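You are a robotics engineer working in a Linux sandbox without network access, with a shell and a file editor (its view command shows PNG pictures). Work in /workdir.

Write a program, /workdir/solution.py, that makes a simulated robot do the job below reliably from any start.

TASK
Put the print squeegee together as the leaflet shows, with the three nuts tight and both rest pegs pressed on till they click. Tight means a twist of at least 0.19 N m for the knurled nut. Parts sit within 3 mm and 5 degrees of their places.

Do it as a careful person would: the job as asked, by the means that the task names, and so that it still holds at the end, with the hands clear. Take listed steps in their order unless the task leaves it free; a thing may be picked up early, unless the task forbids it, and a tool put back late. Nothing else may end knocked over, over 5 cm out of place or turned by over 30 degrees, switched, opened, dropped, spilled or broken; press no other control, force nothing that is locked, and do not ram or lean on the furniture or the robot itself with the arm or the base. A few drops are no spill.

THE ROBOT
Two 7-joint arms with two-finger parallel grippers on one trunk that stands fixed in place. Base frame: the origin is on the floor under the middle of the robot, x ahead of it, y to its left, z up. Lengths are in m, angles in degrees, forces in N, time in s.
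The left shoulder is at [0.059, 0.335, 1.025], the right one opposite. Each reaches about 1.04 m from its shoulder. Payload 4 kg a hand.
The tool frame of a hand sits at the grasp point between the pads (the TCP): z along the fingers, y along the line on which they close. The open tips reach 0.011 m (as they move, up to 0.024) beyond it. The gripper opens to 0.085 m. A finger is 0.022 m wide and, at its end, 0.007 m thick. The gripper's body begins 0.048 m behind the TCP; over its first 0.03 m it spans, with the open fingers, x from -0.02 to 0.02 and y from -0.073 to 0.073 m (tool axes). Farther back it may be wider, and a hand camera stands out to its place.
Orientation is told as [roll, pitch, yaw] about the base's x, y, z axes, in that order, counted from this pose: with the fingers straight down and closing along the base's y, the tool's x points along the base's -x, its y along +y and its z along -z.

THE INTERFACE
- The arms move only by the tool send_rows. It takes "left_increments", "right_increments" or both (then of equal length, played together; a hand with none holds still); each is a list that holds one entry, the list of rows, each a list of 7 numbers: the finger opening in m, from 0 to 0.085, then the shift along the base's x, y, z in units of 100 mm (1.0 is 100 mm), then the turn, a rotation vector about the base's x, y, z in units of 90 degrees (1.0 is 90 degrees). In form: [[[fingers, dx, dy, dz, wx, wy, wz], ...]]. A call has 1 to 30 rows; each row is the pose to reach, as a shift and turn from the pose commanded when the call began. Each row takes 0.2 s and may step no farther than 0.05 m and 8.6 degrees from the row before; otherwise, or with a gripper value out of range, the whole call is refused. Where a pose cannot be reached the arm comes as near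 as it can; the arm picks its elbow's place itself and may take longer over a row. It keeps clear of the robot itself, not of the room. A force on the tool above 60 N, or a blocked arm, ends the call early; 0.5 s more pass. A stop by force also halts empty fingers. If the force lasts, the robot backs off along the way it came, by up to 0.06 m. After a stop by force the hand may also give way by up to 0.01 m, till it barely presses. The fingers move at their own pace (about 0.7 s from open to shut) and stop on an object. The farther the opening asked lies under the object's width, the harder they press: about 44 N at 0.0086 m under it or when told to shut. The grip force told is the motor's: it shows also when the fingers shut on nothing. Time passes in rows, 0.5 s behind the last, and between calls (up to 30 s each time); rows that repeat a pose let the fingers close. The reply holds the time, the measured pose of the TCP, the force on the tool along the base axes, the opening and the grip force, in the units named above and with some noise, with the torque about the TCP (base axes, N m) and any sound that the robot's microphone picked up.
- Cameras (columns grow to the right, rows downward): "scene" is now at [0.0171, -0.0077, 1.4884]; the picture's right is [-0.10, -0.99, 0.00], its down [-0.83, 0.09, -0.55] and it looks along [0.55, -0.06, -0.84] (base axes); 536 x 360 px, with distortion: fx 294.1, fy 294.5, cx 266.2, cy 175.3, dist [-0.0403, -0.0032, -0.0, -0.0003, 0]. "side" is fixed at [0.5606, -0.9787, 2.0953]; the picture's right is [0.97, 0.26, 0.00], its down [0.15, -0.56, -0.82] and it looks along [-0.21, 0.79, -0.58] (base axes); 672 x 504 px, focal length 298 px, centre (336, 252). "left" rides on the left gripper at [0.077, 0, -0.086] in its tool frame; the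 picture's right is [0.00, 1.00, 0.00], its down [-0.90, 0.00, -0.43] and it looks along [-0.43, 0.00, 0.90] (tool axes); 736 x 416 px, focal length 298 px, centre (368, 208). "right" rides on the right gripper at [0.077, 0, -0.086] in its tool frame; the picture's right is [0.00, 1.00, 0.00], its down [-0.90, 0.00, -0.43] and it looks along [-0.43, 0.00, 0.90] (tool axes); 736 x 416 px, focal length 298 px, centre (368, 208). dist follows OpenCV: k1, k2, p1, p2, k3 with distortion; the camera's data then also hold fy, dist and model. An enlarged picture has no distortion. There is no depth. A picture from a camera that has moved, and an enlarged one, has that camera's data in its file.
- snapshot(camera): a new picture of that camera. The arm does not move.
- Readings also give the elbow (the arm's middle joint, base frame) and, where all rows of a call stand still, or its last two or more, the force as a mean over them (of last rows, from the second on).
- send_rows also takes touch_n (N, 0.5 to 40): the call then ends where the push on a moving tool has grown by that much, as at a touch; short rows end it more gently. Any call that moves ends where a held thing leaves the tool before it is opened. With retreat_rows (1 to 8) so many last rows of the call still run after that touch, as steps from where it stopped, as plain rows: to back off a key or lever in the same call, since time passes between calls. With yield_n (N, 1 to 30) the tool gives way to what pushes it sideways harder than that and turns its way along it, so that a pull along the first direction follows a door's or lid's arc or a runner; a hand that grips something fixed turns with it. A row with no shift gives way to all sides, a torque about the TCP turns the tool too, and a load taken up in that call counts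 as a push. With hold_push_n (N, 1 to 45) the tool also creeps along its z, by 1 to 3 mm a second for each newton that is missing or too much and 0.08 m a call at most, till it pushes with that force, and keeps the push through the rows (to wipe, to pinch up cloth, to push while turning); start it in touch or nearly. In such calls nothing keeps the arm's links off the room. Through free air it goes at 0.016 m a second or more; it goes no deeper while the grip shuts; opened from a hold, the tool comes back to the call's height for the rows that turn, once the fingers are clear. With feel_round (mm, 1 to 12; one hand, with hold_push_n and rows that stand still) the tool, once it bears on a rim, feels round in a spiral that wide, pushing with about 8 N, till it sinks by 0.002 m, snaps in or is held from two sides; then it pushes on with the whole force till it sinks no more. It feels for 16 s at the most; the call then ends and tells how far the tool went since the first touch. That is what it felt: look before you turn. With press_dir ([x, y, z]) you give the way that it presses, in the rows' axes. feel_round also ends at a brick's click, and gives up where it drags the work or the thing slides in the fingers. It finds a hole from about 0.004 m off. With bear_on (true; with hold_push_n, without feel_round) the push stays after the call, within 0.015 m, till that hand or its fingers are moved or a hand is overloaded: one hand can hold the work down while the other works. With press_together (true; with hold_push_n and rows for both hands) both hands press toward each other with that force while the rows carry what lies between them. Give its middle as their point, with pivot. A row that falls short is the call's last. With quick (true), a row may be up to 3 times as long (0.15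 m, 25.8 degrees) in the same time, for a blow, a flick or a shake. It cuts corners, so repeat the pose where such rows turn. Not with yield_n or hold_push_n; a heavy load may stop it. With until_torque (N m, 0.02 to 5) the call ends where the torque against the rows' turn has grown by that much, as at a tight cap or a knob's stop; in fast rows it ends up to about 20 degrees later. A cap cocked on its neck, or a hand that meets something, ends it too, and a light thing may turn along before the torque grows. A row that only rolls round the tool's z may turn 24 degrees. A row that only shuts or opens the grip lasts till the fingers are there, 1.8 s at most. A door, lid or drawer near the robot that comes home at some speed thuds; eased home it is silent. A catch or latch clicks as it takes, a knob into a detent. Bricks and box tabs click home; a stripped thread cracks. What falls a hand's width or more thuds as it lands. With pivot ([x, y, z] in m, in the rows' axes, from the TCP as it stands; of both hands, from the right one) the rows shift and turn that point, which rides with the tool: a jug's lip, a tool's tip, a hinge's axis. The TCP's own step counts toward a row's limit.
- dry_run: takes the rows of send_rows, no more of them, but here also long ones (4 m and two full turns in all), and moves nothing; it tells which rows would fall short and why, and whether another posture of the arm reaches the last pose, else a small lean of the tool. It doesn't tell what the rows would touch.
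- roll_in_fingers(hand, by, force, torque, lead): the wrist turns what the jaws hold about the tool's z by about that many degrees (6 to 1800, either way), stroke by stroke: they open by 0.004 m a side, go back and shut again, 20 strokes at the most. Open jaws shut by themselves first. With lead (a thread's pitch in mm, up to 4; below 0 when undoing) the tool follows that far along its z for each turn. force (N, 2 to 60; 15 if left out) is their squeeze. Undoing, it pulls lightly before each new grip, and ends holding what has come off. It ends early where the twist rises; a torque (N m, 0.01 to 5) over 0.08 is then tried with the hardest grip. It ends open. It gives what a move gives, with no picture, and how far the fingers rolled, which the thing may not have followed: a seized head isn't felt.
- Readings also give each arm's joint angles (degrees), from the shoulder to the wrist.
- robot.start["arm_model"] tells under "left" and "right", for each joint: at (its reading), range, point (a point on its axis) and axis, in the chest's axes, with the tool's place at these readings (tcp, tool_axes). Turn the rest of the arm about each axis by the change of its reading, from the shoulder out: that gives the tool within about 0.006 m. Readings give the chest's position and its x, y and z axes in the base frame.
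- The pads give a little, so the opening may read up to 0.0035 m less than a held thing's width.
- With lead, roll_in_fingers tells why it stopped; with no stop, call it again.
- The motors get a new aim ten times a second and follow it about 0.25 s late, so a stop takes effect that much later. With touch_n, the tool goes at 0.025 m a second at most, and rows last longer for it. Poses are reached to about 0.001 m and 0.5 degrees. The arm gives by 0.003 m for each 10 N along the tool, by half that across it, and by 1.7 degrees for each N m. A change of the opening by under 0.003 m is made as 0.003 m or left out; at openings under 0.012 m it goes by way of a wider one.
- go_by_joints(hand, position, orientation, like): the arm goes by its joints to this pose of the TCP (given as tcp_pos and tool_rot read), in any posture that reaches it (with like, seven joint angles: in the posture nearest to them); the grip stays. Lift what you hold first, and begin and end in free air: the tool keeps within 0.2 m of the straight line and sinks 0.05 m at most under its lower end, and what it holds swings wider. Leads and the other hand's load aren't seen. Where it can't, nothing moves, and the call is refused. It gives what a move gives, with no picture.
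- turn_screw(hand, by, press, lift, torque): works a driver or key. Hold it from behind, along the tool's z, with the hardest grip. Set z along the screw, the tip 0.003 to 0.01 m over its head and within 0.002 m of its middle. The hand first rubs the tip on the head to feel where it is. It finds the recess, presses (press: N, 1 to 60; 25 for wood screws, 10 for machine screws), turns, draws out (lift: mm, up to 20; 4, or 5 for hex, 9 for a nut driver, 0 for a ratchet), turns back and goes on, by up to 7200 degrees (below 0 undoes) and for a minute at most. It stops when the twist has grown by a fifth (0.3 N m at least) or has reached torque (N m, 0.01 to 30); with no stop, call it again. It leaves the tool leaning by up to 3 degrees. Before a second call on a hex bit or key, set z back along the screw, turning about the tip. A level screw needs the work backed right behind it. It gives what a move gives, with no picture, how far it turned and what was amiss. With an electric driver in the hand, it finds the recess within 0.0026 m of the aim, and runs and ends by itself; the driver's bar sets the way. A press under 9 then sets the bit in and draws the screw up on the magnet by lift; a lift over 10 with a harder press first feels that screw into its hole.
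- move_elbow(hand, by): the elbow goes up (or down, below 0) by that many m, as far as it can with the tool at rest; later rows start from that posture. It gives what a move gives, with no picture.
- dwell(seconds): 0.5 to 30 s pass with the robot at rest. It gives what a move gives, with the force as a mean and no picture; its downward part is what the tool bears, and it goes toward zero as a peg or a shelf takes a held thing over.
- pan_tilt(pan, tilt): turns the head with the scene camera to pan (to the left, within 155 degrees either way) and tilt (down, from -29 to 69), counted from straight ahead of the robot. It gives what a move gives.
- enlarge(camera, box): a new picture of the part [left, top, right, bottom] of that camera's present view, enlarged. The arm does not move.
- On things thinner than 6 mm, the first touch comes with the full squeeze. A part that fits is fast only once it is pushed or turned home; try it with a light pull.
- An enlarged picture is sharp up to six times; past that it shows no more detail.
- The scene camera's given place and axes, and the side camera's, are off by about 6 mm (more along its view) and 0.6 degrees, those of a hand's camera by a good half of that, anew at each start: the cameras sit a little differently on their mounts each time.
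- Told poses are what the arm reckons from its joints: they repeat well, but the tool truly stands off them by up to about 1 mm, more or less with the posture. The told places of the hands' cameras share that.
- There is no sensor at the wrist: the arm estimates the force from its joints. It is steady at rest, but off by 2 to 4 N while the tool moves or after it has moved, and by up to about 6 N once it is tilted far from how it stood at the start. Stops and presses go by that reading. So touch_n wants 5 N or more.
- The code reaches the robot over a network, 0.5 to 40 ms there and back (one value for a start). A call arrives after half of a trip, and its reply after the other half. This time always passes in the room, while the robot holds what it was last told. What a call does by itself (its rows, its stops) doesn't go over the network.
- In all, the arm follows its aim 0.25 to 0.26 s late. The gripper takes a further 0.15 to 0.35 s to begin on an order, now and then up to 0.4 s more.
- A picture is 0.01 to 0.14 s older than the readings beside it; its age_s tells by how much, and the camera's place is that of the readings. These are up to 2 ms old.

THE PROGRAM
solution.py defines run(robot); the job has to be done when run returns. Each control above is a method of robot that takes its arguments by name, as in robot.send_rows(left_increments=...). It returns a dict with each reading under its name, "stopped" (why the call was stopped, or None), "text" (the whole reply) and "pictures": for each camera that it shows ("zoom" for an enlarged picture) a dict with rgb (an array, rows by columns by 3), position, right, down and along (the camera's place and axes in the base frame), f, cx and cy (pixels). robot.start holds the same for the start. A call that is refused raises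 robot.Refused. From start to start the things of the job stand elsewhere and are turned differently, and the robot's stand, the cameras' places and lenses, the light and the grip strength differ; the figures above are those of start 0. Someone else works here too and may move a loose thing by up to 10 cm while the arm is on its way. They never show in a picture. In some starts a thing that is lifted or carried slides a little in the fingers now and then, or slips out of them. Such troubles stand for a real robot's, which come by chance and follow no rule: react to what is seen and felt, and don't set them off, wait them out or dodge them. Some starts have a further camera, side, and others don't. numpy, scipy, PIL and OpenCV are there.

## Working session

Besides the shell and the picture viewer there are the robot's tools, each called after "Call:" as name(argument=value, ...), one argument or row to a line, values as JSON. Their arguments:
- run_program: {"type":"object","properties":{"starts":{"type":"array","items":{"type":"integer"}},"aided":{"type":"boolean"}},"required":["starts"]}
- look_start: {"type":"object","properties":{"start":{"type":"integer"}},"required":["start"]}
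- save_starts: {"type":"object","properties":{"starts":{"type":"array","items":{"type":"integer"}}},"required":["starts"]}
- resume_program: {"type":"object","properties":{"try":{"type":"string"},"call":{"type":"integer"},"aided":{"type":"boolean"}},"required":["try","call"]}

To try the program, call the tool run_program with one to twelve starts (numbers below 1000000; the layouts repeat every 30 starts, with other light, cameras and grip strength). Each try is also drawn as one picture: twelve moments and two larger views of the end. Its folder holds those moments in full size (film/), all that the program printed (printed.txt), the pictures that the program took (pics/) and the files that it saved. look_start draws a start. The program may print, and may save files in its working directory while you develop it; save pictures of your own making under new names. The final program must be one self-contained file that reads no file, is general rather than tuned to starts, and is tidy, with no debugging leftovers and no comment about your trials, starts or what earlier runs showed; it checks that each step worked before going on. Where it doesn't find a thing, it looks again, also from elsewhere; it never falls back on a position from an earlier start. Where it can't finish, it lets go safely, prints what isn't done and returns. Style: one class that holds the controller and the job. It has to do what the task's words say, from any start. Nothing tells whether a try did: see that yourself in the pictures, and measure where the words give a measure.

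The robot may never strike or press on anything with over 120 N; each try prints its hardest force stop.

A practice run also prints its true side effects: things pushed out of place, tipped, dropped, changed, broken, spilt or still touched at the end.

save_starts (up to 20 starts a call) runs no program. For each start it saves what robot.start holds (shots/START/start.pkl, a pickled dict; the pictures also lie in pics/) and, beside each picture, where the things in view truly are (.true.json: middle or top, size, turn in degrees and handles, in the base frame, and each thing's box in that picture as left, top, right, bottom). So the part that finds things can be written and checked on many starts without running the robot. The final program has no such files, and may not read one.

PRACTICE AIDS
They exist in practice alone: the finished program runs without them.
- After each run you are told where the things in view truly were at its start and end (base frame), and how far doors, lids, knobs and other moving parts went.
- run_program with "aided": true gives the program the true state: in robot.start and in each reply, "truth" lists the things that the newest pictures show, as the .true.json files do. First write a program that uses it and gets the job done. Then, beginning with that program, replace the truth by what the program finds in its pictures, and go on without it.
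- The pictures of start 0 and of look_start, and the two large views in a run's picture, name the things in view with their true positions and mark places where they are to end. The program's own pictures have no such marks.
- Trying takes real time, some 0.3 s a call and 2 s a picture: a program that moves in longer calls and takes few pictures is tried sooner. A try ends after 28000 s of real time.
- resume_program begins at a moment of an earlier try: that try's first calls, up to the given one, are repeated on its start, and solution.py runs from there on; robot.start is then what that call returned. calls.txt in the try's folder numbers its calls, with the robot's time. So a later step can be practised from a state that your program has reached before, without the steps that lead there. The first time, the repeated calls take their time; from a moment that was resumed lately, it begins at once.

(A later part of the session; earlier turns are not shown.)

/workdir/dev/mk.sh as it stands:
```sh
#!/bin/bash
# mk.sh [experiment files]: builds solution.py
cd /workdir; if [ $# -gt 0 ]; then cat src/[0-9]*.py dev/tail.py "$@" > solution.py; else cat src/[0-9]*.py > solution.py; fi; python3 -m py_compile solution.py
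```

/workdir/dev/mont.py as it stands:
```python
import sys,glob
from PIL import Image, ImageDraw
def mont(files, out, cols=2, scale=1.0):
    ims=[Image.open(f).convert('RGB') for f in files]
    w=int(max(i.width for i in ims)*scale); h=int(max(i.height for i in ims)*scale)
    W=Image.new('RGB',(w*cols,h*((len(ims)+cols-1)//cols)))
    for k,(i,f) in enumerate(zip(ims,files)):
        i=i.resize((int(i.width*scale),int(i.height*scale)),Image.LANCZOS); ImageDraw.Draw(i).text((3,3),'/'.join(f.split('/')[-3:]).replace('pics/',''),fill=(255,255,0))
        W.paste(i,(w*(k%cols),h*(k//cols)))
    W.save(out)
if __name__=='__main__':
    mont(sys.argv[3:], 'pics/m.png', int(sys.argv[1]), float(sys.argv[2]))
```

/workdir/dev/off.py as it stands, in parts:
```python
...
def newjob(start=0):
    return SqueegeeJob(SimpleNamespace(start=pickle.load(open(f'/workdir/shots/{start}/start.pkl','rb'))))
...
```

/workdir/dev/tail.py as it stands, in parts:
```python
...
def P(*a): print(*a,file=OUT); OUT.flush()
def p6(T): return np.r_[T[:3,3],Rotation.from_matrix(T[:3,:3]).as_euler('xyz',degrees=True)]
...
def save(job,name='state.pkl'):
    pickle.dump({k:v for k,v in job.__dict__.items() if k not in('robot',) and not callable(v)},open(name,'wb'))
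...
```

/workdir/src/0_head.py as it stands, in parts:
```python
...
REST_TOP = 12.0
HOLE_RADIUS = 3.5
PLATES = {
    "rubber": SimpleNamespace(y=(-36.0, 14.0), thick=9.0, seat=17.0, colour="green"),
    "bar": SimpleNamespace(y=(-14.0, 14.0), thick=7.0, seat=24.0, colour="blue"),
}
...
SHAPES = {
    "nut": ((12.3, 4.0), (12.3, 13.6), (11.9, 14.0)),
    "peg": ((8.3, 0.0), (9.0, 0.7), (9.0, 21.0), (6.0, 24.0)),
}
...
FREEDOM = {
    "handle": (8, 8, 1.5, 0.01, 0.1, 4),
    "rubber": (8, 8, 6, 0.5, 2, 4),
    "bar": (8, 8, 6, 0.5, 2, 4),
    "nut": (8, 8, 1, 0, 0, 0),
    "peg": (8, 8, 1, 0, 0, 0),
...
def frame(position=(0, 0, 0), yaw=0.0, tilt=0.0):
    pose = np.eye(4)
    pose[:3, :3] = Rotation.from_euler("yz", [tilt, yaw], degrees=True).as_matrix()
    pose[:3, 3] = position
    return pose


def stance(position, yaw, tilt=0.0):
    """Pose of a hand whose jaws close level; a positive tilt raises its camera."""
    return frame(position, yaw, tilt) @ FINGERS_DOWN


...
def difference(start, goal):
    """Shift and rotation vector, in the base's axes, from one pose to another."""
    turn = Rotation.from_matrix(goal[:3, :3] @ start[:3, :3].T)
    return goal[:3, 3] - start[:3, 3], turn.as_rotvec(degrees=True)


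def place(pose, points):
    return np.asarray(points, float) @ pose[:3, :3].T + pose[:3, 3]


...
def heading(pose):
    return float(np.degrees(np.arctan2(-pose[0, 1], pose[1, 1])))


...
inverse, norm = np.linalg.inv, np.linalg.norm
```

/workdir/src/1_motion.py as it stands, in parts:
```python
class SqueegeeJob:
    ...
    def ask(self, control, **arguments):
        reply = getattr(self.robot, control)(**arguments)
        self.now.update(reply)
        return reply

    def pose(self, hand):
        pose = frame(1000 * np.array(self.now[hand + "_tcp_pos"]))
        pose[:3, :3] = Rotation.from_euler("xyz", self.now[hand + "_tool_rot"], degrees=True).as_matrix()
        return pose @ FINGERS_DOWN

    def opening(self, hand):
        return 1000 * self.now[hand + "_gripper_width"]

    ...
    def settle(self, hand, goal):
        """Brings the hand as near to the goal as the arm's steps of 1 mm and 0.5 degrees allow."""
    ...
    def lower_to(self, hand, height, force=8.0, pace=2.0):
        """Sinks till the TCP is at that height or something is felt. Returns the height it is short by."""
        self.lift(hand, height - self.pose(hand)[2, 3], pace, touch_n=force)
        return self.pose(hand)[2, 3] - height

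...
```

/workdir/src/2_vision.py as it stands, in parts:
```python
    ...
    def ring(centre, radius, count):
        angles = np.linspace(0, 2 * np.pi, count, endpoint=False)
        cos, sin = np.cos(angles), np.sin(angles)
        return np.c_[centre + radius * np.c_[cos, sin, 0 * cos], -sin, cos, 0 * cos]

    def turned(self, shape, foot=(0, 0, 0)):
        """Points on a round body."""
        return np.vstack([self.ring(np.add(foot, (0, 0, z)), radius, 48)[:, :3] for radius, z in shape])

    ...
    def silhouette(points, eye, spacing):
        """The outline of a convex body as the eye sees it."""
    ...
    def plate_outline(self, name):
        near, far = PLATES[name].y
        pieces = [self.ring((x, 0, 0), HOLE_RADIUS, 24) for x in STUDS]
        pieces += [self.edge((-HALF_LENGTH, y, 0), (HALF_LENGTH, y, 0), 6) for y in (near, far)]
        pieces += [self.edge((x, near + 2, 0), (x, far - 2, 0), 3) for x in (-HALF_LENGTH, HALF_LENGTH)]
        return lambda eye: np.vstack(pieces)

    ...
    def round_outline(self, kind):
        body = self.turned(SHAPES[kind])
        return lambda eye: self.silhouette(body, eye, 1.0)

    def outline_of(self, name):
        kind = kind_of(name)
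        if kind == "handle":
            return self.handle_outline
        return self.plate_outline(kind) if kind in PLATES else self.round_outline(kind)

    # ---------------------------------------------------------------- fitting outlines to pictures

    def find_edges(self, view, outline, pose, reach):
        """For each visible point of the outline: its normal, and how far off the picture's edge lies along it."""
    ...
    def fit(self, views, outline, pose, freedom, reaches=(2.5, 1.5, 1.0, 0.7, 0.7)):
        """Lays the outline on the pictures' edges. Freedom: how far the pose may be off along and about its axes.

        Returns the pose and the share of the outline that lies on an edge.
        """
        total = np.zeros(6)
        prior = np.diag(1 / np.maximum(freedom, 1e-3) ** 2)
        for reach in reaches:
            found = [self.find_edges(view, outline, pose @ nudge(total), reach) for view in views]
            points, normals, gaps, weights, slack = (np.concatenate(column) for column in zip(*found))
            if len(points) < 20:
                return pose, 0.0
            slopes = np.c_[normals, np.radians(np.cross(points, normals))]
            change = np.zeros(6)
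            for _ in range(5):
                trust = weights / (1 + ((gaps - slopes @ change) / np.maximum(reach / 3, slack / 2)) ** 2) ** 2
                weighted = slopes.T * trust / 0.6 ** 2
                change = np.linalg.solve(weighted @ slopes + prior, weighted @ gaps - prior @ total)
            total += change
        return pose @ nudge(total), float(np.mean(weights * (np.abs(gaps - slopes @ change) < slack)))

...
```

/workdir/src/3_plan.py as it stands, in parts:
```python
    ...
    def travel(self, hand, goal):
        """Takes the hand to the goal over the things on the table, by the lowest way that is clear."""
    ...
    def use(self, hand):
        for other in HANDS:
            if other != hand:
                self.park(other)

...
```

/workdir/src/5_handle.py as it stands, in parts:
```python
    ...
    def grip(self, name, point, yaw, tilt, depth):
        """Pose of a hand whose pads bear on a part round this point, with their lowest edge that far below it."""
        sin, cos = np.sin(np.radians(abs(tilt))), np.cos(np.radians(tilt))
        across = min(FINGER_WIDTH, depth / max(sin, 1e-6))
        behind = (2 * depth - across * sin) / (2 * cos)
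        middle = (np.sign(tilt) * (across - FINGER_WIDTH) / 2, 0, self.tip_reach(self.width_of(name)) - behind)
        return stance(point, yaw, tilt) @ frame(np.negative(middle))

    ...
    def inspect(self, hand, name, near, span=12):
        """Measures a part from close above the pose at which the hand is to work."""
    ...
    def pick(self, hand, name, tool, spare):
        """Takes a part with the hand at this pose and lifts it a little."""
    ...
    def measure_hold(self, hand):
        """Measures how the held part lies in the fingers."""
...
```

Call:
run_program(
  starts=[0,1],
  aided=true,
)

```text
start 0: the program ran to its end; ended at 124 s after 88 calls; force stops 0; side effects: none; picture: runs/010_start0/film.png
truly, at the start (base frame, m): squeegee handle middle [0.66, -0.077, 0.757], turned -44.0 degrees; squeegee rubber middle [0.524, -0.142, 0.756], turned -43.0 degrees; clamp bar middle [0.668, 0.048, 0.755], turned -38.0 degrees; knurled nut middle [0.646, -0.25, 0.747], turned 61.0 degrees; knurled nut middle [0.643, -0.168, 0.747], turned 134.0 degrees; knurled nut middle [0.815, -0.095, 0.747], turned 164.0 degrees; rest peg middle [0.442, 0.127, 0.749], turned 90.0 degrees; rest peg middle [0.544, 0.028, 0.749], turned -83.0 degrees; batten rest middle [0.524, -0.142, 0.746], turned -43.0 degrees; batten rest middle [0.668, 0.048, 0.746], turned -38.0 degrees
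truly, at the end (base frame, m): squeegee handle middle [0.66, -0.077, 0.757], turned -44.0 degrees; squeegee rubber middle [0.639, -0.1, 0.752], turned -44.0 degrees; clamp bar middle [0.645, -0.092, 0.76], turned -44.0 degrees; knurled nut middle [0.646, -0.25, 0.747], turned 61.0 degrees; knurled nut middle [0.643, -0.168, 0.747], turned 134.0 degrees; knurled nut middle [0.815, -0.095, 0.747], turned 164.0 degrees; rest peg middle [0.442, 0.127, 0.749], turned 90.0 degrees; rest peg middle [0.544, 0.028, 0.749], turned -83.0 degrees; batten rest middle [0.524, -0.142, 0.746], turned -44.0 degrees; batten rest middle [0.668, 0.048, 0.746], turned -38.0 degrees; motor plug middle [0.812, -0.3, 0.746], turned 45.0 degrees; motor plug middle [0.768, -0.344, 0.746], turned 45.0 degrees; leaflet middle [0.87, 0.132, 0.873], turned -31.0 degrees; motor plug middle [0.816, -0.348, 0.746], turned 45.0 degrees; motor plug middle [0.724, -0.388, 0.746], turned 45.0 degrees; motor plug middle [0.772, -0.391, 0.746], turned 45.0 degrees

start 1: the program ran to its end; ended at 118 s after 80 calls; force stops 0; side effects: none; picture: runs/010_start1/film.png
truly, at the start (base frame, m): squeegee handle middle [0.605, -0.022, 0.757], turned -56.0 degrees; squeegee rubber middle [0.534, -0.119, 0.756], turned -47.0 degrees; clamp bar middle [0.772, -0.039, 0.755], turned -53.0 degrees; knurled nut middle [0.762, -0.169, 0.747], turned 77.0 degrees; knurled nut middle [0.637, -0.287, 0.747], turned 114.0 degrees; knurled nut middle [0.782, -0.232, 0.747], turned -143.0 degrees; rest peg middle [0.39, 0.047, 0.749], turned 72.0 degrees; rest peg middle [0.461, -0.149, 0.749], turned 168.0 degrees; batten rest middle [0.534, -0.119, 0.746], turned -47.0 degrees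; motor plug middle [0.725, -0.388, 0.746], turned 45.0 degrees; motor plug middle [0.768, -0.344, 0.746], turned 45.0 degrees; leaflet middle [0.8, 0.16, 0.873], turned -48.0 degrees
truly, at the end (base frame, m): squeegee handle middle [0.605, -0.022, 0.757], turned -56.0 degrees; squeegee rubber middle [0.579, -0.04, 0.752], turned -56.0 degrees; clamp bar middle [0.589, -0.034, 0.76], turned -56.0 degrees; knurled nut middle [0.762, -0.169, 0.747], turned 77.0 degrees; knurled nut middle [0.637, -0.287, 0.747], turned 114.0 degrees; knurled nut middle [0.782, -0.232, 0.747], turned -143.0 degrees; rest peg middle [0.39, 0.047, 0.749], turned 72.0 degrees; rest peg middle [0.461, -0.149, 0.749], turned 168.0 degrees; batten rest middle [0.534, -0.119, 0.746], turned -47.0 degrees; batten rest middle [0.771, -0.039, 0.746], turned -54.0 degrees; leaflet middle [0.8, 0.16, 0.873], turned -48.0 degrees; motor plug middle [0.812, -0.3, 0.746], turned 45.0 degrees; motor plug middle [0.768, -0.344, 0.746], turned 45.0 degrees; motor plug middle [0.725, -0.388, 0.746], turned 45.0 degrees; motor plug middle [0.816, -0.347, 0.746], turned 45.0 degrees; motor plug middle [0.772, -0.391, 0.746], turned 45.0 degrees
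```

```bash
cd /workdir && tail -n 40 runs/010_*/out.txt | cut -c1-200
```

```text
==> runs/010_start0/out.txt <==
left True [ 0.59 -0.91  3.29 -0.05  0.44 -0.14] [ 531.08 -135.5   760.27    0.      0.    -42.87] 31.8
right True [ 0.7  -0.96  6.31 -0.26 -0.61  0.52] [ 531.56 -134.01  760.74    0.      0.    -43.6 ] 62.3
rubber right [ 15.   -11.    13.19   0.     0.   180.  ] [ 0.   0.  32.8  0.   0.   0. ]
  64.4 v00_inspect_rubber.jpg match 1.00 change [-0.23 -0.06 -0.37 -0.02  0.12 -0.08] at [ 531.34 -133.9   760.36   -0.02    0.12  -43.68]
  71.3 v01_hold_rubber.jpg match 1.00 change [ 0.17 -0.08  0.61 -0.1  -0.14 -0.31] at [ 531.22 -134.97  785.68   -0.12   -0.02  -43.99]
  73.1 v02_inspect_handle.jpg match 0.96 change [ 0.84  0.48  0.08 -0.   -0.02 -0.17] at [646.35 -92.34 740.08  -0.    -0.02 -44.17]
  75.3 v03_hold_rubber.jpg match 0.99 change [ 0.08 -0.28 -0.31 -0.1   0.08 -0.  ] at [645.98 -92.13 786.86  -0.22   0.05 -43.99]
  78.2 aim [ 0.15 -0.04  0.38  0.11 -0.2  -0.18]
  80.5 short 3.52
  83.4 v04_inspect_handle.jpg match 0.99 change [ 0.19  0.33  0.18  0.    0.   -0.03] at [646.72 -92.23 740.26   0.    -0.02 -44.2 ]
  85.6 v05_hold_rubber.jpg match 1.00 change [ 0.04  0.37  0.2  -0.09 -0.05 -0.03] at [646.98 -91.67 786.87  -0.01  -0.2  -44.12]
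  89.3 aim [ 0.54  0.31 -0.61  0.06  0.19 -0.08]
  91.9 short -0.59
  95.5 v06_inspect_rubber.jpg match 0.93 change [-0.46 -0.3  -0.59 -0.02  0.02  0.06] at [646.18 -92.13 756.67  -0.02  -0.   -44.14]
  95.5 seat [-0.54  0.11 16.41 -0.01  0.03  0.06]
bar left [  9.74  -0.    20.08   0.    16.   180.  ] [ 0.   0.  30.8  0.   0.   0. ]
 105.2 v07_inspect_bar.jpg match 0.87 change [ 0.53 -1.04  0.84 -0.02 -0.62  0.16] at [667.77  46.86 759.34  -0.02  -0.62 -37.84]
 112.0 v08_hold_bar.jpg match 0.85 change [ 0.71  0.82  0.15  0.    0.81 -0.02] at [668.76  46.99 784.31   0.08   0.19 -37.83]
 114.5 v09_inspect_handle.jpg match 0.79 change [-0.1  -1.19 -1.35  0.    0.01  0.72] at [645.81 -93.02 738.91   0.    -0.   -43.49]
 116.5 v10_hold_bar.jpg match 0.95 change [-0.02 -0.36 -0.72 -0.   -0.03  0.02] at [645.27 -93.07 781.86  -0.02  -0.04 -43.34]
 117.5 aim [ 0.13  0.53 -0.24  0.04  0.01 -0.15]
 120.0 short -0.26
 123.8 v11_inspect_bar.jpg match 0.83 change [ 0.35 -0.74  1.54  0.    0.06  0.17] at [645.55 -93.79 764.45   0.     0.05 -43.32]
 123.8 seat [-0.26 -0.77 25.54  0.04  0.04  0.17]

==> runs/010_start1/out.txt <==
left True [ 0.55 -3.43  0.04  0.17 -0.    0.07] [ 541.95 -110.59  760.71    0.      0.    -47.13] 32.0
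right True [ 0.58 -1.66  7.55 -0.29  0.07 -0.05] [ 542.25 -111.63  760.51    0.      0.    -46.76] 61.8
rubber right [-15.   -11.    13.19   0.     0.     0.  ] [ 0.   0.  32.8  0.   0.   0. ]
  69.9 v00_inspect_rubber.jpg match 1.00 change [-0.02  0.08 -0.2  -0.09 -0.23 -0.03] at [ 542.29 -111.56  760.31   -0.09   -0.23  -46.79]
  77.4 v01_hold_rubber.jpg match 1.00 change [-0.48  0.25 -0.   -0.12  0.44 -0.04] at [ 541.72 -111.56  785.09   -0.31    0.22  -46.82]
  78.9 v02_inspect_handle.jpg match 0.99 change [ 0.04 -0.18 -0.26 -0.    0.    0.29] at [587.46 -33.88 739.74  -0.     0.   -55.71]
  80.5 v03_hold_rubber.jpg match 1.00 change [ 0.22  0.06  0.06 -0.11  0.04 -0.03] at [587.9  -33.99 786.72  -0.02   0.26 -56.05]
  84.4 aim [ 0.28  0.05  0.9   0.22 -0.24 -0.16]
  86.7 short 0.6
  90.3 v04_inspect_rubber.jpg match 0.92 change [ 0.45  0.35 -0.14  0.07  0.01  0.3 ] at [588.   -34.06 756.6    0.07   0.02 -55.41]
  90.3 seat [ 0.54 -0.18 16.85  0.05 -0.05  0.3 ]
bar left [  8.9   -0.    20.19   0.    32.   180.  ] [ 0.   0.  30.8  0.   0.   0. ]
  98.8 v05_inspect_bar.jpg match 0.83 change [-1.52  1.22  1.94 -0.    0.91 -0.37] at [772.05 -37.05 760.44  -0.     0.91 -53.37]
 105.6 v06_hold_bar.jpg match 0.78 change [ 0.13 -0.77 -0.39 -0.01 -0.12 -0.17] at [772.01 -37.31 784.75  -0.01   0.79 -53.54]
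 108.6 v07_inspect_handle.jpg match 0.90 change [-0.69  1.35 -0.02  0.    0.02 -0.44] at [588.19 -32.54 739.73   0.     0.02 -56.16]
 110.8 v08_hold_bar.jpg match 0.67 change [-0.05  0.17  0.02 -0.   -0.03 -0.07] at [588.38 -32.62 784.61   0.16  -0.23 -56.01]
 111.8 aim [-0.2   0.1  -0.24  0.12  0.28 -0.15]
 114.3 short 0.14
 118.3 v09_inspect_bar.jpg match 0.90 change [0.37 0.3  1.29 0.02 0.12 0.09] at [588.65 -32.7  765.01   0.02   0.14 -56.07]
 118.3 seat [ 0.46 -0.15 25.29  0.11  0.05  0.09]
```

```bash
cd /workdir && R=runs/010_start0; python3 dev/mont.py 2 0.9 $R/v03*.jpg $R/v02*.jpg $R/v07*.jpg $R/v09*.jpg $R/v10*.jpg $R/v11*.jpg; grep -n "short\|touch" $R/calls.txt | head -3; sed -n 44,52p $R/calls.txt | cut -c1-250
```

```text
44 67.9 s send_rows
45 70.0 s send_rows
46 71.3 s send_rows
47 71.3 s snapshot
48 73.1 s send_rows
49 73.1 s enlarge
50 75.3 s send_rows
51 75.3 s snapshot
52 76.3 s send_rows
```

View /workdir/pics/m.png

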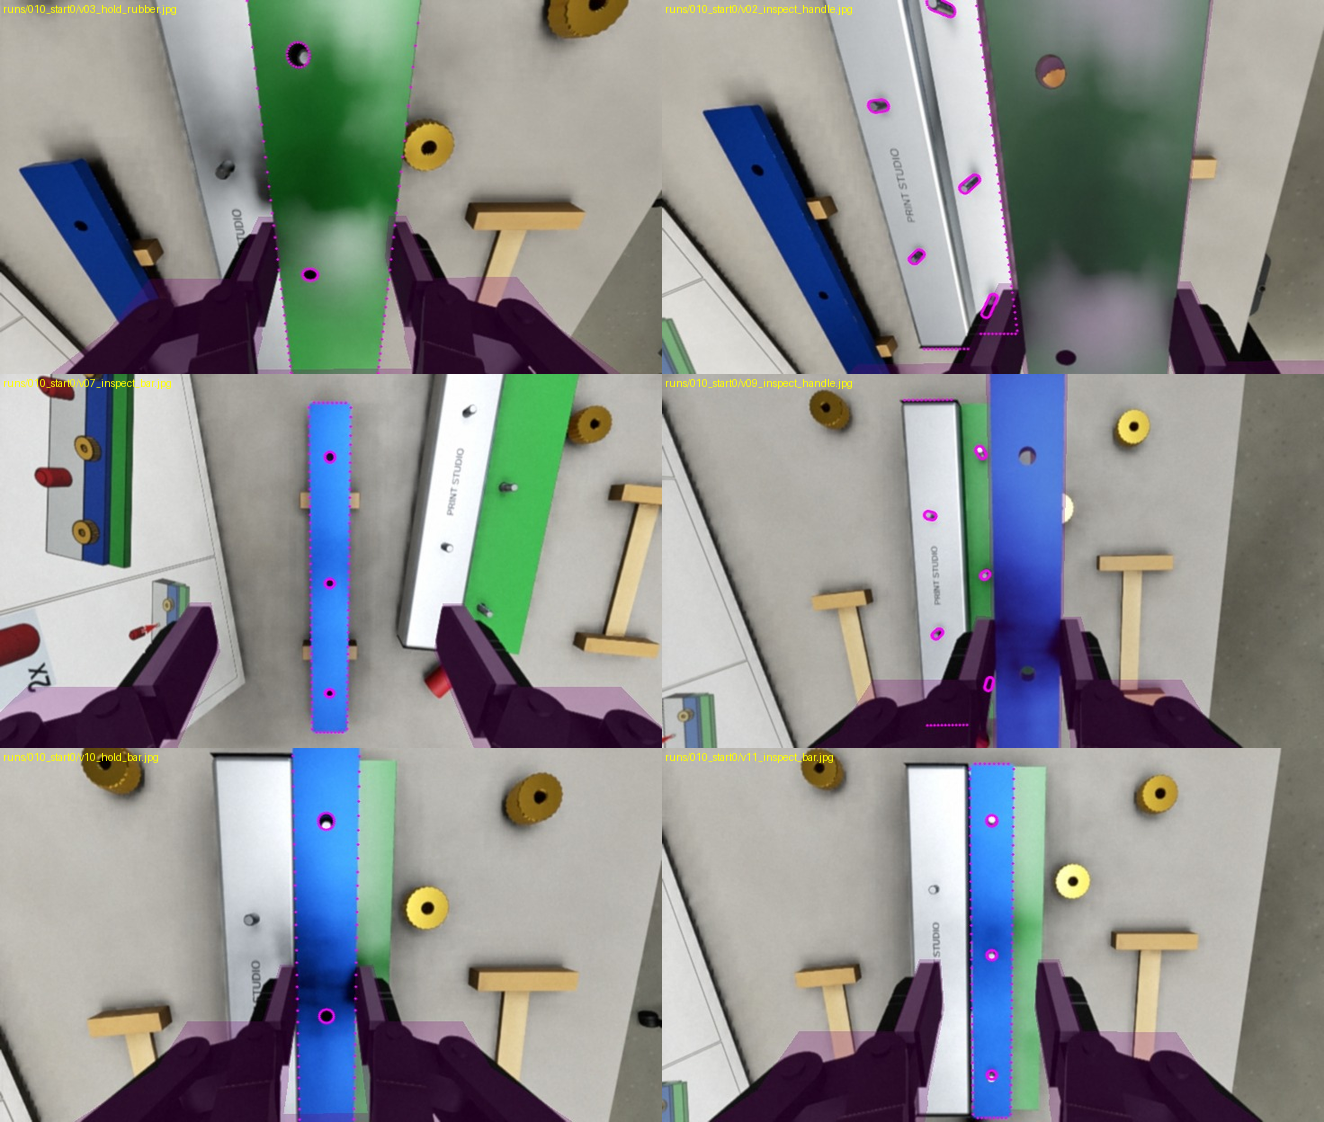

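```bash
cd /workdir && cat >> dev/tail.py <<'EOF'
def resumed(robot,path,start):
    st=pickle.load(open(path,'rb')); job=SqueegeeJob.__new__(SqueegeeJob); job.__dict__.update(st); job.robot=robot; job.now.update(robot.start); return job
def R(r,h='right'):
    return 't %.1f stopped=%s pos %s F %s T %s w %.1f | %s'%(r['t'],r['stopped'],np.array(r[h+'_tcp_pos'])*1000,r[h+'_ft_force'],r[h+'_torque'],1000*r[h+'_gripper_width'],' / '.join(l for l in r['text'].split('\n') if not l.startswith(('left_','right_','t:','chest','head'))))
EOF
cat > dev/e8.py <<'EOF'
def run(robot):
    job=resumed(robot,'/workdir/runs/010_start0/state.pkl',0); h='right'
    try:
        job.use(h); n='nut 0'
        def tool(): return job.grip(n,place(job.parts[n],(0,0,14)),-60,0,10.5)
        job.jaws[h]=60
        job.inspect(h,n,tool()); job.inspect(h,n,tool())
        job.pick(h,n,tool(),14); job.measure_hold(h)
        P('held',p6(job.held[h].pose), job.opening(h))
        def goal(z):
            g=stance((0,0,0),-60); g[:3,3]=place(job.parts['handle'],(90,0,z))-place(g,job.held[h].pose[:3,3]); return g
        job.inspect(h,'handle',goal(30)); job.travel(h,goal(36)); job.measure_hold(h); job.settle(h,goal(34))
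        P('aim',difference(job.pose(h),goal(34)))
        P('short',job.lower_to(h,goal(26)[2,3],6,1), 'nut z',place(inverse(job.parts['handle'])@job.pose(h),job.held[h].pose[:3,3]))
        save(job)
        for by in (360,):
            r=job.ask('roll_in_fingers',hand=h,by=by,lead=1.0,torque=0.25); P(R(r)); P(list(r))
            P('nut z',place(inverse(job.parts['handle'])@job.pose(h),job.held[h].pose[:3,3]),heading(job.pose(h)))
    except Exception: P(traceback.format_exc())
EOF
dev/mk.sh dev/e8.py
```

```text
(no output)
```

Call:
resume_program(
  try="010_start0",
  call=88,
  aided=true,
)

```text
start 0: the program ran to its end; ended at 132 s after 5 calls; force stops 0; side effects: none; picture: runs/011_start0/film.png
truly, at the start (base frame, m): squeegee handle middle [0.66, -0.077, 0.757], turned -44.0 degrees; squeegee rubber middle [0.524, -0.142, 0.756], turned -43.0 degrees; clamp bar middle [0.668, 0.048, 0.755], turned -38.0 degrees; knurled nut middle [0.646, -0.25, 0.747], turned 61.0 degrees; knurled nut middle [0.643, -0.168, 0.747], turned 134.0 degrees; knurled nut middle [0.815, -0.095, 0.747], turned 164.0 degrees; rest peg middle [0.442, 0.127, 0.749], turned 90.0 degrees; rest peg middle [0.544, 0.028, 0.749], turned -83.0 degrees; batten rest middle [0.524, -0.142, 0.746], turned -43.0 degrees; batten rest middle [0.668, 0.048, 0.746], turned -38.0 degrees
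truly, at the end (base frame, m): squeegee handle middle [0.66, -0.077, 0.757], turned -44.0 degrees; squeegee rubber middle [0.639, -0.1, 0.752], turned -44.0 degrees; clamp bar middle [0.645, -0.092, 0.76], turned -44.0 degrees; knurled nut middle [0.646, -0.25, 0.747], turned 61.0 degrees; knurled nut middle [0.643, -0.168, 0.747], turned 134.0 degrees; knurled nut middle [0.815, -0.095, 0.747], turned 164.0 degrees; rest peg middle [0.442, 0.127, 0.749], turned 90.0 degrees; rest peg middle [0.544, 0.028, 0.749], turned -83.0 degrees; motor plug middle [0.768, -0.344, 0.746], turned 45.0 degrees; motor plug middle [0.724, -0.388, 0.746], turned 45.0 degrees; batten rest middle [0.524, -0.142, 0.746], turned -44.0 degrees; motor plug middle [0.812, -0.3, 0.746], turned 45.0 degrees; motor plug middle [0.772, -0.391, 0.746], turned 45.0 degrees; motor plug middle [0.816, -0.348, 0.746], turned 45.0 degrees; batten rest middle [0.668, 0.048, 0.746], turned -38.0 degrees; leaflet middle [0.87, 0.132, 0.873], turned -31.0 degrees
```

```bash
cd /workdir && cat runs/011_*/out.txt | cut -c1-900;  R=runs/011_start0; python3 dev/mont.py 2 0.7 $R/v00*.jpg $R/v02*.jpg $R/v03*.jpg $R/v04*.jpg
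```

```text
 131.2 v00_inspect_nut0.jpg match 0.65 change [ 0.26 -0.   -0.28  0.    0.    0.  ] at [ 646.13 -249.77  739.72    0.      0.     61.  ]
 132.2 v01_inspect_nut0.jpg match 0.58 change [ 0.66 -0.01 -0.13 -0.    0.   -0.  ] at [ 646.46 -249.21  739.59   -0.      0.     61.  ]
Traceback (most recent call last):
  File "solution.py", line 874, in run
    job.inspect(h,n,tool()); job.inspect(h,n,tool())
                             ~~~~~~~~~~~^^^^^^^^^^^^
  File "solution.py", line 736, in inspect
    self.require(match > 0.6, f"the {name} is not where it was seen")
    ~~~~~~~~~~~~^^^^^^^^^^^^^^^^^^^^^^^^^^^^^^^^^^^^^^^^^^^^^^^^^^^^^
  File "solution.py", line 701, in require
    raise RuntimeError(trouble)
RuntimeError: the nut 0 is not where it was seen
Traceback (most recent call last):
  File "/workdir/dev/mont.py", line 12, in <module>
    mont(sys.argv[3:], 'pics/m.png', int(sys.argv[1]), float(sys.argv[2]))
    ~~~~^^^^^^^^^^^^^^^^^^^^^^^^^^^^^^^^^^^^^^^^^^^^^^^^^^^^^^^^^^^^^^^^^^
  File "/workdir/dev/mont.py", line 4, in mont
    ims=[Image.open(f).convert('RGB') for f in files]
         ~~~~~~~~~~^^^
FileNotFoundError: [Errno 2] No such file or directory: 'runs/011_start0/v02*.jpg'
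```

View /workdir/pics/m.png

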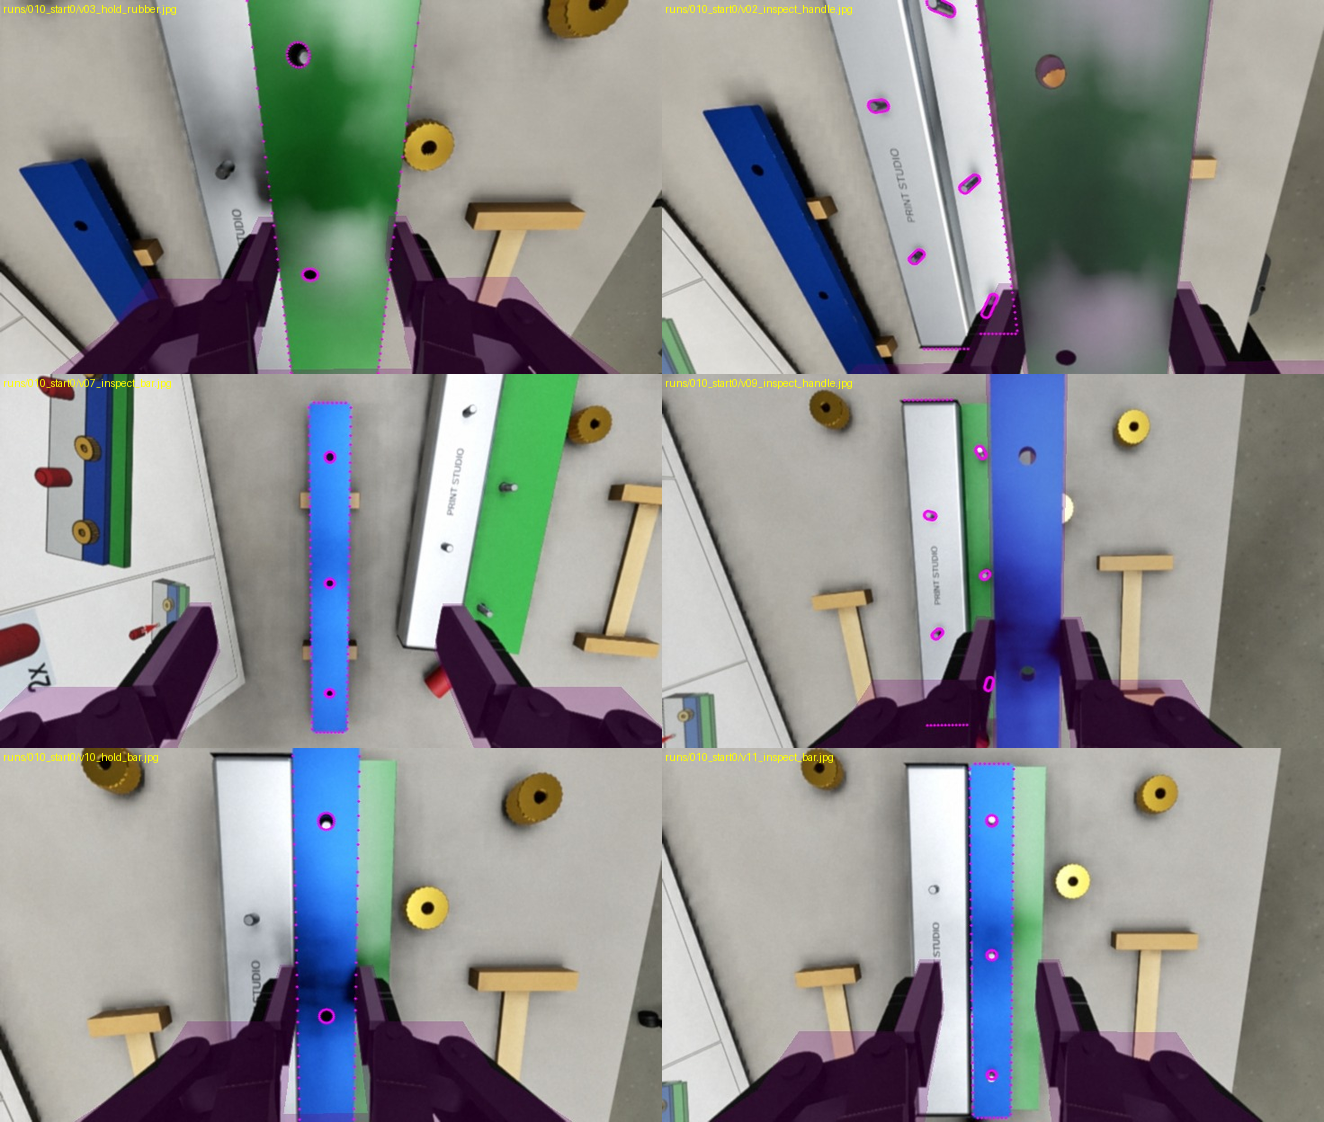

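View /workdir/runs/011_start0/v01_inspect_nut0.jpg

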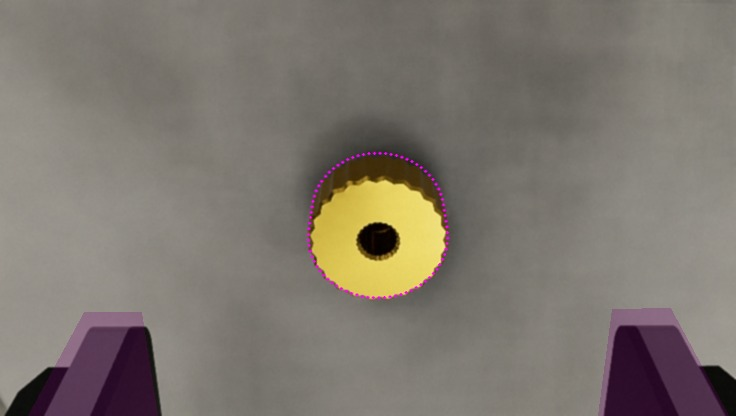

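```bash
cd /workdir && python3 - <<'EOF'
p='src/2_vision.py'; s=open(p).read()
s=s.replace('''        body = self.turned(SHAPES[kind])
        return lambda eye: self.silhouette(body, eye, 1.0)
''','''        body = self.turned(SHAPES[kind])
        radius, top = SHAPES[kind][-1]

        def outline(eye):
            rim = self.silhouette(body, eye, 1.0)
            if kind == "nut" and eye[2] - top > 0.5 * norm(eye[:2]):
                face = [self.ring((0, 0, top), radius, 77), self.ring((0, 0, top), NUT_HOLE_RADIUS, 40)]
                return np.vstack([rim[rim[:, 2] < top - 0.5][::3]] + face)
            return rim

        return outline
''')
s=s.replace("np.abs(gaps - slopes @ change) < slack)","np.abs(gaps - slopes @ change) < slack + 0.25)")
open(p,'w').write(s)
p='src/0_head.py'; s=open(p).read()
s=s.replace('"nut": ((12.3, 4.0), (12.3, 13.6), (11.9, 14.0)),','"nut": ((7.0, 0.0), (12.1, 4.0), (12.1, 14.0)),')
s=s.replace("HOLE_RADIUS = 3.5\n","HOLE_RADIUS, NUT_HOLE_RADIUS = 3.5, 3.7\n")
open(p,'w').write(s)
EOF
cat >> dev/off.py <<'EOF'
def loadv(f):
    name,v,found,pose,fitted=pickle.load(open(f,'rb')); v=SimpleNamespace(**v); v.rgb=v.rgb.astype(np.float32); return name,v,found,pose,fitted
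EOF
cat > dev/t4.py <<'EOF'
exec(open('/workdir/dev/off.py').read())
j=newjob(0)
for f in sorted(glob.glob('runs/011_start0/v*.pkl')):
    n,v,found,pose,_=loadv(f); o=j.outline_of(n)
    for d in ((0,0,0),(1,1,0),(-1,-1,1)):
        p,m=j.fit([v],o,frame(d)@pose,FREEDOM['nut']); print(p6(p)[:3],round(m,2))
    pts,nr,g,w,_=j.find_edges(v,o,p,0.9); r=norm(pts[:,:2],axis=1); sg=np.sign((nr[:,:2]*pts[:,:2]).sum(1))
    for tag,k in (('hole',r<5),('rim',(r>5)&(pts[:,2]>13.9)),('low',pts[:,2]<13.9)): print(tag,np.average((g*sg)[k],weights=w[k]+1e-6).round(2),np.std((g*sg)[k]).round(2),w[k].mean().round(2))
# bar: residuals by feature with the height fixed
for f,z in (('runs/010_start0/v11_inspect_bar.pkl',763.5),('runs/010_start1/v09_inspect_bar.pkl',764.2),('runs/010_start0/v07_inspect_bar.pkl',758.3),('runs/010_start1/v05_inspect_bar.pkl',758.7),('runs/010_start0/v10_hold_bar.pkl',None),('runs/010_start1/v08_hold_bar.pkl',None),('runs/010_start1/v00_inspect_rubber.pkl',None),('runs/010_start1/v01_hold_rubber.pkl',None)):
    n,v,found,pose,_=loadv(f); o=j.outline_of(n); p=found
    pts,nr,g,w,_=j.find_edges(v,o,p,1.2); out=[]
    hole=(np.abs(pts[:,1])<4)&(np.abs(pts[:,0])<100); c=np.c_[np.round(pts[:,0]/90)*90,0*pts[:,0]]
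    sg=np.sign((nr[:,:2]*(pts[:,:2]-c*hole[:,None])).sum(1))
    for tag,k in (('hole',hole),('side',~hole&(np.abs(pts[:,0])<124.9)),('end',np.abs(pts[:,0])>124.9)):
        if k.any(): out+=[tag,np.median((g*sg)[k]).round(2),np.std((g*sg)[k]).round(2)]
    print(f[-24:],*out)
EOF
python3 dev/t4.py
```

```text
[ 646.17 -250.05  739.54] 0.98
[ 646.17 -250.05  739.54] 0.98
[ 645.86 -249.66  740.54] 0.96
hole 0.1 0.11 1.0
rim -0.32 0.21 1.0
low -0.02 0.23 0.84
[ 646.66 -249.71  739.29] 0.94
[ 646.67 -249.71  739.28] 0.94
[ 646.45 -249.14  740.46] 0.89
hole 0.07 0.03 1.0
rim -0.41 0.18 1.0
low -0.06 0.27 0.77
art0/v11_inspect_bar.pkl hole -0.1 0.43 side 0.1 0.26 end -0.01 0.06
art1/v09_inspect_bar.pkl hole -0.05 0.48 side 0.1 0.14 end -0.21 0.13
art0/v07_inspect_bar.pkl hole -0.43 0.37 side 0.08 0.11 end -0.02 0.11
art1/v05_inspect_bar.pkl hole -0.51 0.33 side 0.06 0.16 end -0.08 0.03
_start0/v10_hold_bar.pkl hole -0.18 0.2 side 0.03 0.43
_start1/v08_hold_bar.pkl hole -0.29 0.23 side 0.15 0.36 end -0.01 0.01
1/v00_inspect_rubber.pkl hole -0.07 0.08 side 0.09 0.22 end -0.13 0.09
art1/v01_hold_rubber.pkl hole 0.0 0.07 side 0.03 0.07
```

```bash
cd /workdir && python3 - <<'EOF'
p='src/0_head.py'; s=open(p).read()
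s=s.replace('"nut": ((7.0, 0.0), (12.1, 4.0), (12.1, 14.0)),','"nut": ((7.0, 0.0), (12.1, 4.0), (12.1, 13.6), (11.75, 14.0)),')
s=s.replace("HOLE_RADIUS, NUT_HOLE_RADIUS = 3.5, 3.7\n","NUT_HOLE_RADIUS = 3.8\n")
s=s.replace('thick=9.0, seat','thick=9.0, hole=3.5, seat').replace('thick=7.0, seat','thick=7.0, hole=3.3, seat')
open(p,'w').write(s)
p='src/2_vision.py'; s=open(p).read()
s=s.replace("self.ring((x, 0, 0), HOLE_RADIUS, 24)","self.ring((x, 0, 0), PLATES[name].hole, 24)")
open(p,'w').write(s)
EOF
cat > dev/t4.py <<'EOF'
exec(open('/workdir/dev/off.py').read())
j=newjob(0)
for f in sorted(glob.glob('runs/011_start0/v*.pkl')):
    n,v,found,pose,_=loadv(f); o=j.outline_of(n)
    p,m=j.fit([v],o,pose,FREEDOM['nut']); print(p6(p)[:3],round(m,2),p6(v.camera),v.f,v.centre)
EOF
python3 dev/t4.py; cat runs/011_start0/pics/*zoom.json | cut -c1-600 | head -40 | tr -d '\n ' ; dev/mk.sh dev/e8.py
```

```text
[ 646.14 -249.82  740.09] 0.98 [ 608.62 -185.15  892.49  154.32    0.53   29.56] 892.1 [363. 197.]
[ 646.7  -249.53  739.62] 0.96 [ 609.45 -183.86  892.3   154.17    0.2    29.16] 895.4 [372.  198.5]
{"position":[0.688,-0.1325,0.9942],"right":[-0.688,-0.7257,0.0018],"down":[-0.7175,0.6806,0.1485],"along":[-0.109,0.1009,-0.9889],"f":373.5,"cx":369.9,"cy":193.0,"age_s":0.116}{"position":[0.6071,-0.1839,0.8986],"right":[0.8634,0.5044,-0.0035],"down":[0.4569,-0.7791,0.4292],"along":[0.2138,-0.3723,-0.9032],"f":892.1,"cx":363.5,"cy":197.5,"age_s":0.139}{"position":[0.6079,-0.1826,0.8984],"right":[0.867,0.4984,0.0021],"down":[0.4487,-0.7825,0.4317],"along":[0.2168,-0.3733,-0.9021],"f":895.4,"cx":372.5,"cy":199.0,"age_s":0.118}
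```

Call:
resume_program(
  try="010_start0",
  call=88,
  aided=true,
)

```text
start 0: the program ran to its end; ended at 169 s after 17 calls; force stops 0; side effects: none; picture: runs/012_start0/film.png
truly, at the start (base frame, m): squeegee handle middle [0.66, -0.077, 0.757], turned -44.0 degrees; squeegee rubber middle [0.524, -0.142, 0.756], turned -43.0 degrees; clamp bar middle [0.668, 0.048, 0.755], turned -38.0 degrees; knurled nut middle [0.646, -0.25, 0.747], turned 61.0 degrees; knurled nut middle [0.643, -0.168, 0.747], turned 134.0 degrees; knurled nut middle [0.815, -0.095, 0.747], turned 164.0 degrees; rest peg middle [0.442, 0.127, 0.749], turned 90.0 degrees; rest peg middle [0.544, 0.028, 0.749], turned -83.0 degrees; batten rest middle [0.524, -0.142, 0.746], turned -43.0 degrees; batten rest middle [0.668, 0.048, 0.746], turned -38.0 degrees
truly, at the end (base frame, m): squeegee handle middle [0.66, -0.078, 0.757], turned -44.0 degrees; squeegee rubber middle [0.638, -0.101, 0.752], turned -44.0 degrees; clamp bar middle [0.644, -0.093, 0.76], turned -44.0 degrees; knurled nut middle [0.71, -0.155, 0.775], turned 62.0 degrees; knurled nut middle [0.643, -0.168, 0.747], turned 134.0 degrees; knurled nut middle [0.815, -0.095, 0.747], turned 164.0 degrees; rest peg middle [0.442, 0.127, 0.749], turned 90.0 degrees; rest peg middle [0.544, 0.028, 0.749], turned -83.0 degrees; motor plug middle [0.812, -0.3, 0.746], turned 45.0 degrees; batten rest middle [0.524, -0.142, 0.746], turned -44.0 degrees; motor plug middle [0.768, -0.344, 0.746], turned 45.0 degrees; batten rest middle [0.668, 0.048, 0.746], turned -38.0 degrees; motor plug middle [0.816, -0.348, 0.746], turned 45.0 degrees; motor plug middle [0.724, -0.388, 0.746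], turned 45.0 degrees; motor plug middle [0.772, -0.391, 0.746], turned 45.0 degrees; leaflet middle [0.87, 0.132, 0.873], turned -31.0 degrees
```

```bash
cd /workdir && cat runs/012_*/out.txt | cut -c1-1200
```

```text
 131.1 v00_inspect_nut0.jpg match 0.97 change [ 0.48 -0.6  -0.2   0.   -0.    0.  ] at [ 646.76 -249.87  739.8     0.     -0.     61.  ]
 132.2 v01_inspect_nut0.jpg match 0.98 change [ 0.37  0.13 -0.15  0.   -0.    0.  ] at [ 646.82 -249.49  739.65    0.     -0.     61.  ]
 138.2 v02_hold_nut0.jpg match 0.94 change [ 1.11 -1.13  0.33  0.03 -0.07 -0.  ] at [ 647.88 -249.15  764.18    0.17   -0.04   61.  ]
held [  -0.32    0.98   27.62 -179.91   -0.01   59.  ] 24.8
 140.4 v03_inspect_handle.jpg match 0.89 change [-0.65  1.72  0.16  0.   -0.   -0.91] at [646.52 -91.32 739.07   0.    -0.01 -44.4 ]
 142.9 v04_hold_nut0.jpg match 0.96 change [-0.27  0.18  0.12 -0.01  0.38 -0.01] at [ 710.87 -154.46  775.      0.13    0.48   61.09]
aim (array([0.11, 0.25, 0.28]), array([ 0.05, -0.09, -0.1 ]))
short 4.020396402198799 nut z [90.28 -0.12 30.02]
t 168.8 stopped=None pos [ 710.2 -154.6  795.5] F [1.8, -1.0, 1.5] T [0.14, 0.25, -0.17] w 37.6 | fingers rolled: 360.0 / strokes: 3
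['stopped', 'text', 't', 'left_tcp_pos', 'left_tool_rot', 'left_ft_force', 'left_mean force', 'left_torque', 'left_gripper_width', 'left_finger_force', 'left_joint angles', 'left_elbow', 'right_tcp_pos', 'right_tool_rot', 'right_ft_force', 'right_mean force', 'right_torque', 'right_gripper_width', 'right_finger_force', 'right_joint angles', 'right_elbow', 'chest position', 'chest axes', 'head pan, tilt', 'fingers rolled', 'strokes', 'truth', 'pictures']
nut z [89.43 -1.48 28.93] 120.29650928124374
```

```bash
cd /workdir && tail -n 4 runs/012_start0/calls.txt; cat > dev/e8.py <<'EOF'
def run(robot):
    job=resumed(robot,'/workdir/runs/012_start0/state.pkl',0); h='right'
    try:
        for k in range(3):
            r=job.ask('roll_in_fingers',hand=h,by=1080,lead=1.0,torque=0.25); P(R(r)); P({k:v for k,v in r.items() if k not in('truth','pictures','text') and not k.startswith(('left','right','chest','head'))})
            P('nut z',place(inverse(job.parts['handle'])@job.pose(h),job.held[h].pose[:3,3]),heading(job.pose(h)))
            P([(t['name'][:10],t['centre'],t['yaw']) for t in job.ask('snapshot',camera=h)['truth'] if t['name'] in('knurled nut','squeegee handle')])
    except Exception: P(traceback.format_exc())
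EOF
dev/mk.sh dev/e8.py
```

```text
102 142.9 s enlarge
103 143.9 s send_rows
104 146.2 s send_rows
105 168.8 s roll_in_fingers
```

Call:
resume_program(
  try="012_start0",
  call=105,
  aided=true,
)

```text
start 0: the program ran to its end; ended at 328 s after 6 calls; force stops 0; side effects: none; picture: runs/013_start0/film.png
truly, at the start (base frame, m): squeegee handle middle [0.66, -0.077, 0.757], turned -44.0 degrees; squeegee rubber middle [0.524, -0.142, 0.756], turned -43.0 degrees; clamp bar middle [0.668, 0.048, 0.755], turned -38.0 degrees; knurled nut middle [0.646, -0.25, 0.747], turned 61.0 degrees; knurled nut middle [0.643, -0.168, 0.747], turned 134.0 degrees; knurled nut middle [0.815, -0.095, 0.747], turned 164.0 degrees; rest peg middle [0.442, 0.127, 0.749], turned 90.0 degrees; rest peg middle [0.544, 0.028, 0.749], turned -83.0 degrees; batten rest middle [0.524, -0.142, 0.746], turned -43.0 degrees; batten rest middle [0.668, 0.048, 0.746], turned -38.0 degrees
truly, at the end (base frame, m): squeegee handle middle [0.8, -0.173, 0.757], turned -177.0 degrees; squeegee rubber middle [0.798, -0.141, 0.752], turned -178.0 degrees; clamp bar middle [0.8, -0.152, 0.76], turned -178.0 degrees; knurled nut middle [0.709, -0.156, 0.771], turned 109.0 degrees; knurled nut middle [0.643, -0.168, 0.747], turned 134.0 degrees; knurled nut middle [0.865, -0.22, 0.747], turned -33.0 degrees; rest peg middle [0.442, 0.127, 0.749], turned 90.0 degrees; rest peg middle [0.544, 0.028, 0.749], turned -83.0 degrees; motor plug middle [0.812, -0.3, 0.746], turned 45.0 degrees; batten rest middle [0.524, -0.142, 0.746], turned -44.0 degrees; motor plug middle [0.768, -0.344, 0.746], turned 45.0 degrees; motor plug middle [0.816, -0.348, 0.746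], turned 45.0 degrees; batten rest middle [0.856, 0.017, 0.746], turned -29.0 degrees; motor plug middle [0.724, -0.388, 0.746], turned 45.0 degrees; motor plug middle [0.772, -0.391, 0.746], turned 45.0 degrees; leaflet middle [0.885, 0.146, 0.873], turned -32.0 degrees
```

```bash
cd /workdir && cat runs/013_*/out.txt | cut -c1-1200
```

```text
t 230.4 stopped=None pos [ 707.6 -155.8  793.9] F [0.5, -0.1, -0.2] T [0.11, 0.16, -0.12] w 37.6 | fingers rolled: 820.0 / strokes: 6
{'stopped': None, 't': 230.4, 'fingers rolled': 820.0, 'strokes': 6}
nut z [88.04 -2.75 27.33] 19.79825462998686
[('squeegee h', [0.658, -0.078, 0.757], -45.0), ('knurled nu', [0.707, -0.156, 0.773], -37.0), ('knurled nu', [0.643, -0.168, 0.747], 134.0), ('knurled nu', [0.815, -0.095, 0.747], 164.0)]
t 289.8 stopped=None pos [ 707.2 -155.5  792.7] F [0.1, -2.7, 1.1] T [0.41, 0.05, 0.02] w 37.6 | fingers rolled: 720.0 / strokes: 5
{'stopped': None, 't': 289.8, 'fingers rolled': 720.0, 'strokes': 5}
nut z [87.83 -2.69 26.12] 19.500523596914782
[('squeegee h', [0.658, -0.077, 0.757], -45.0), ('knurled nu', [0.707, -0.156, 0.771], -36.0), ('knurled nu', [0.643, -0.168, 0.747], 134.0), ('knurled nu', [0.815, -0.095, 0.747], 164.0)]
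t 328.1 stopped=the twist at the wrist rose to the torque asked for pos [ 708.1 -156.3  792.5] F [-1.5, 0.1, 0.6] T [0.02, -0.24, 0.02] w 37.3 | fingers rolled: 218.0 / strokes: 4 / stopped: the twist at the wrist rose to the torque asked for
{'stopped': 'the twist at the wrist rose to the torque asked for', 't': 328.1, 'fingers rolled': 218.0, 'strokes': 4}
nut z [89.88 -3.71 25.92] -148.99947639670526
[('squeegee h', [0.8, -0.173, 0.757], -177.0), ('knurled nu', [0.709, -0.156, 0.771], 109.0), ('knurled nu', [0.643, -0.168, 0.747], 134.0), ('knurled nu', [0.865, -0.22, 0.747], -33.0)]
```

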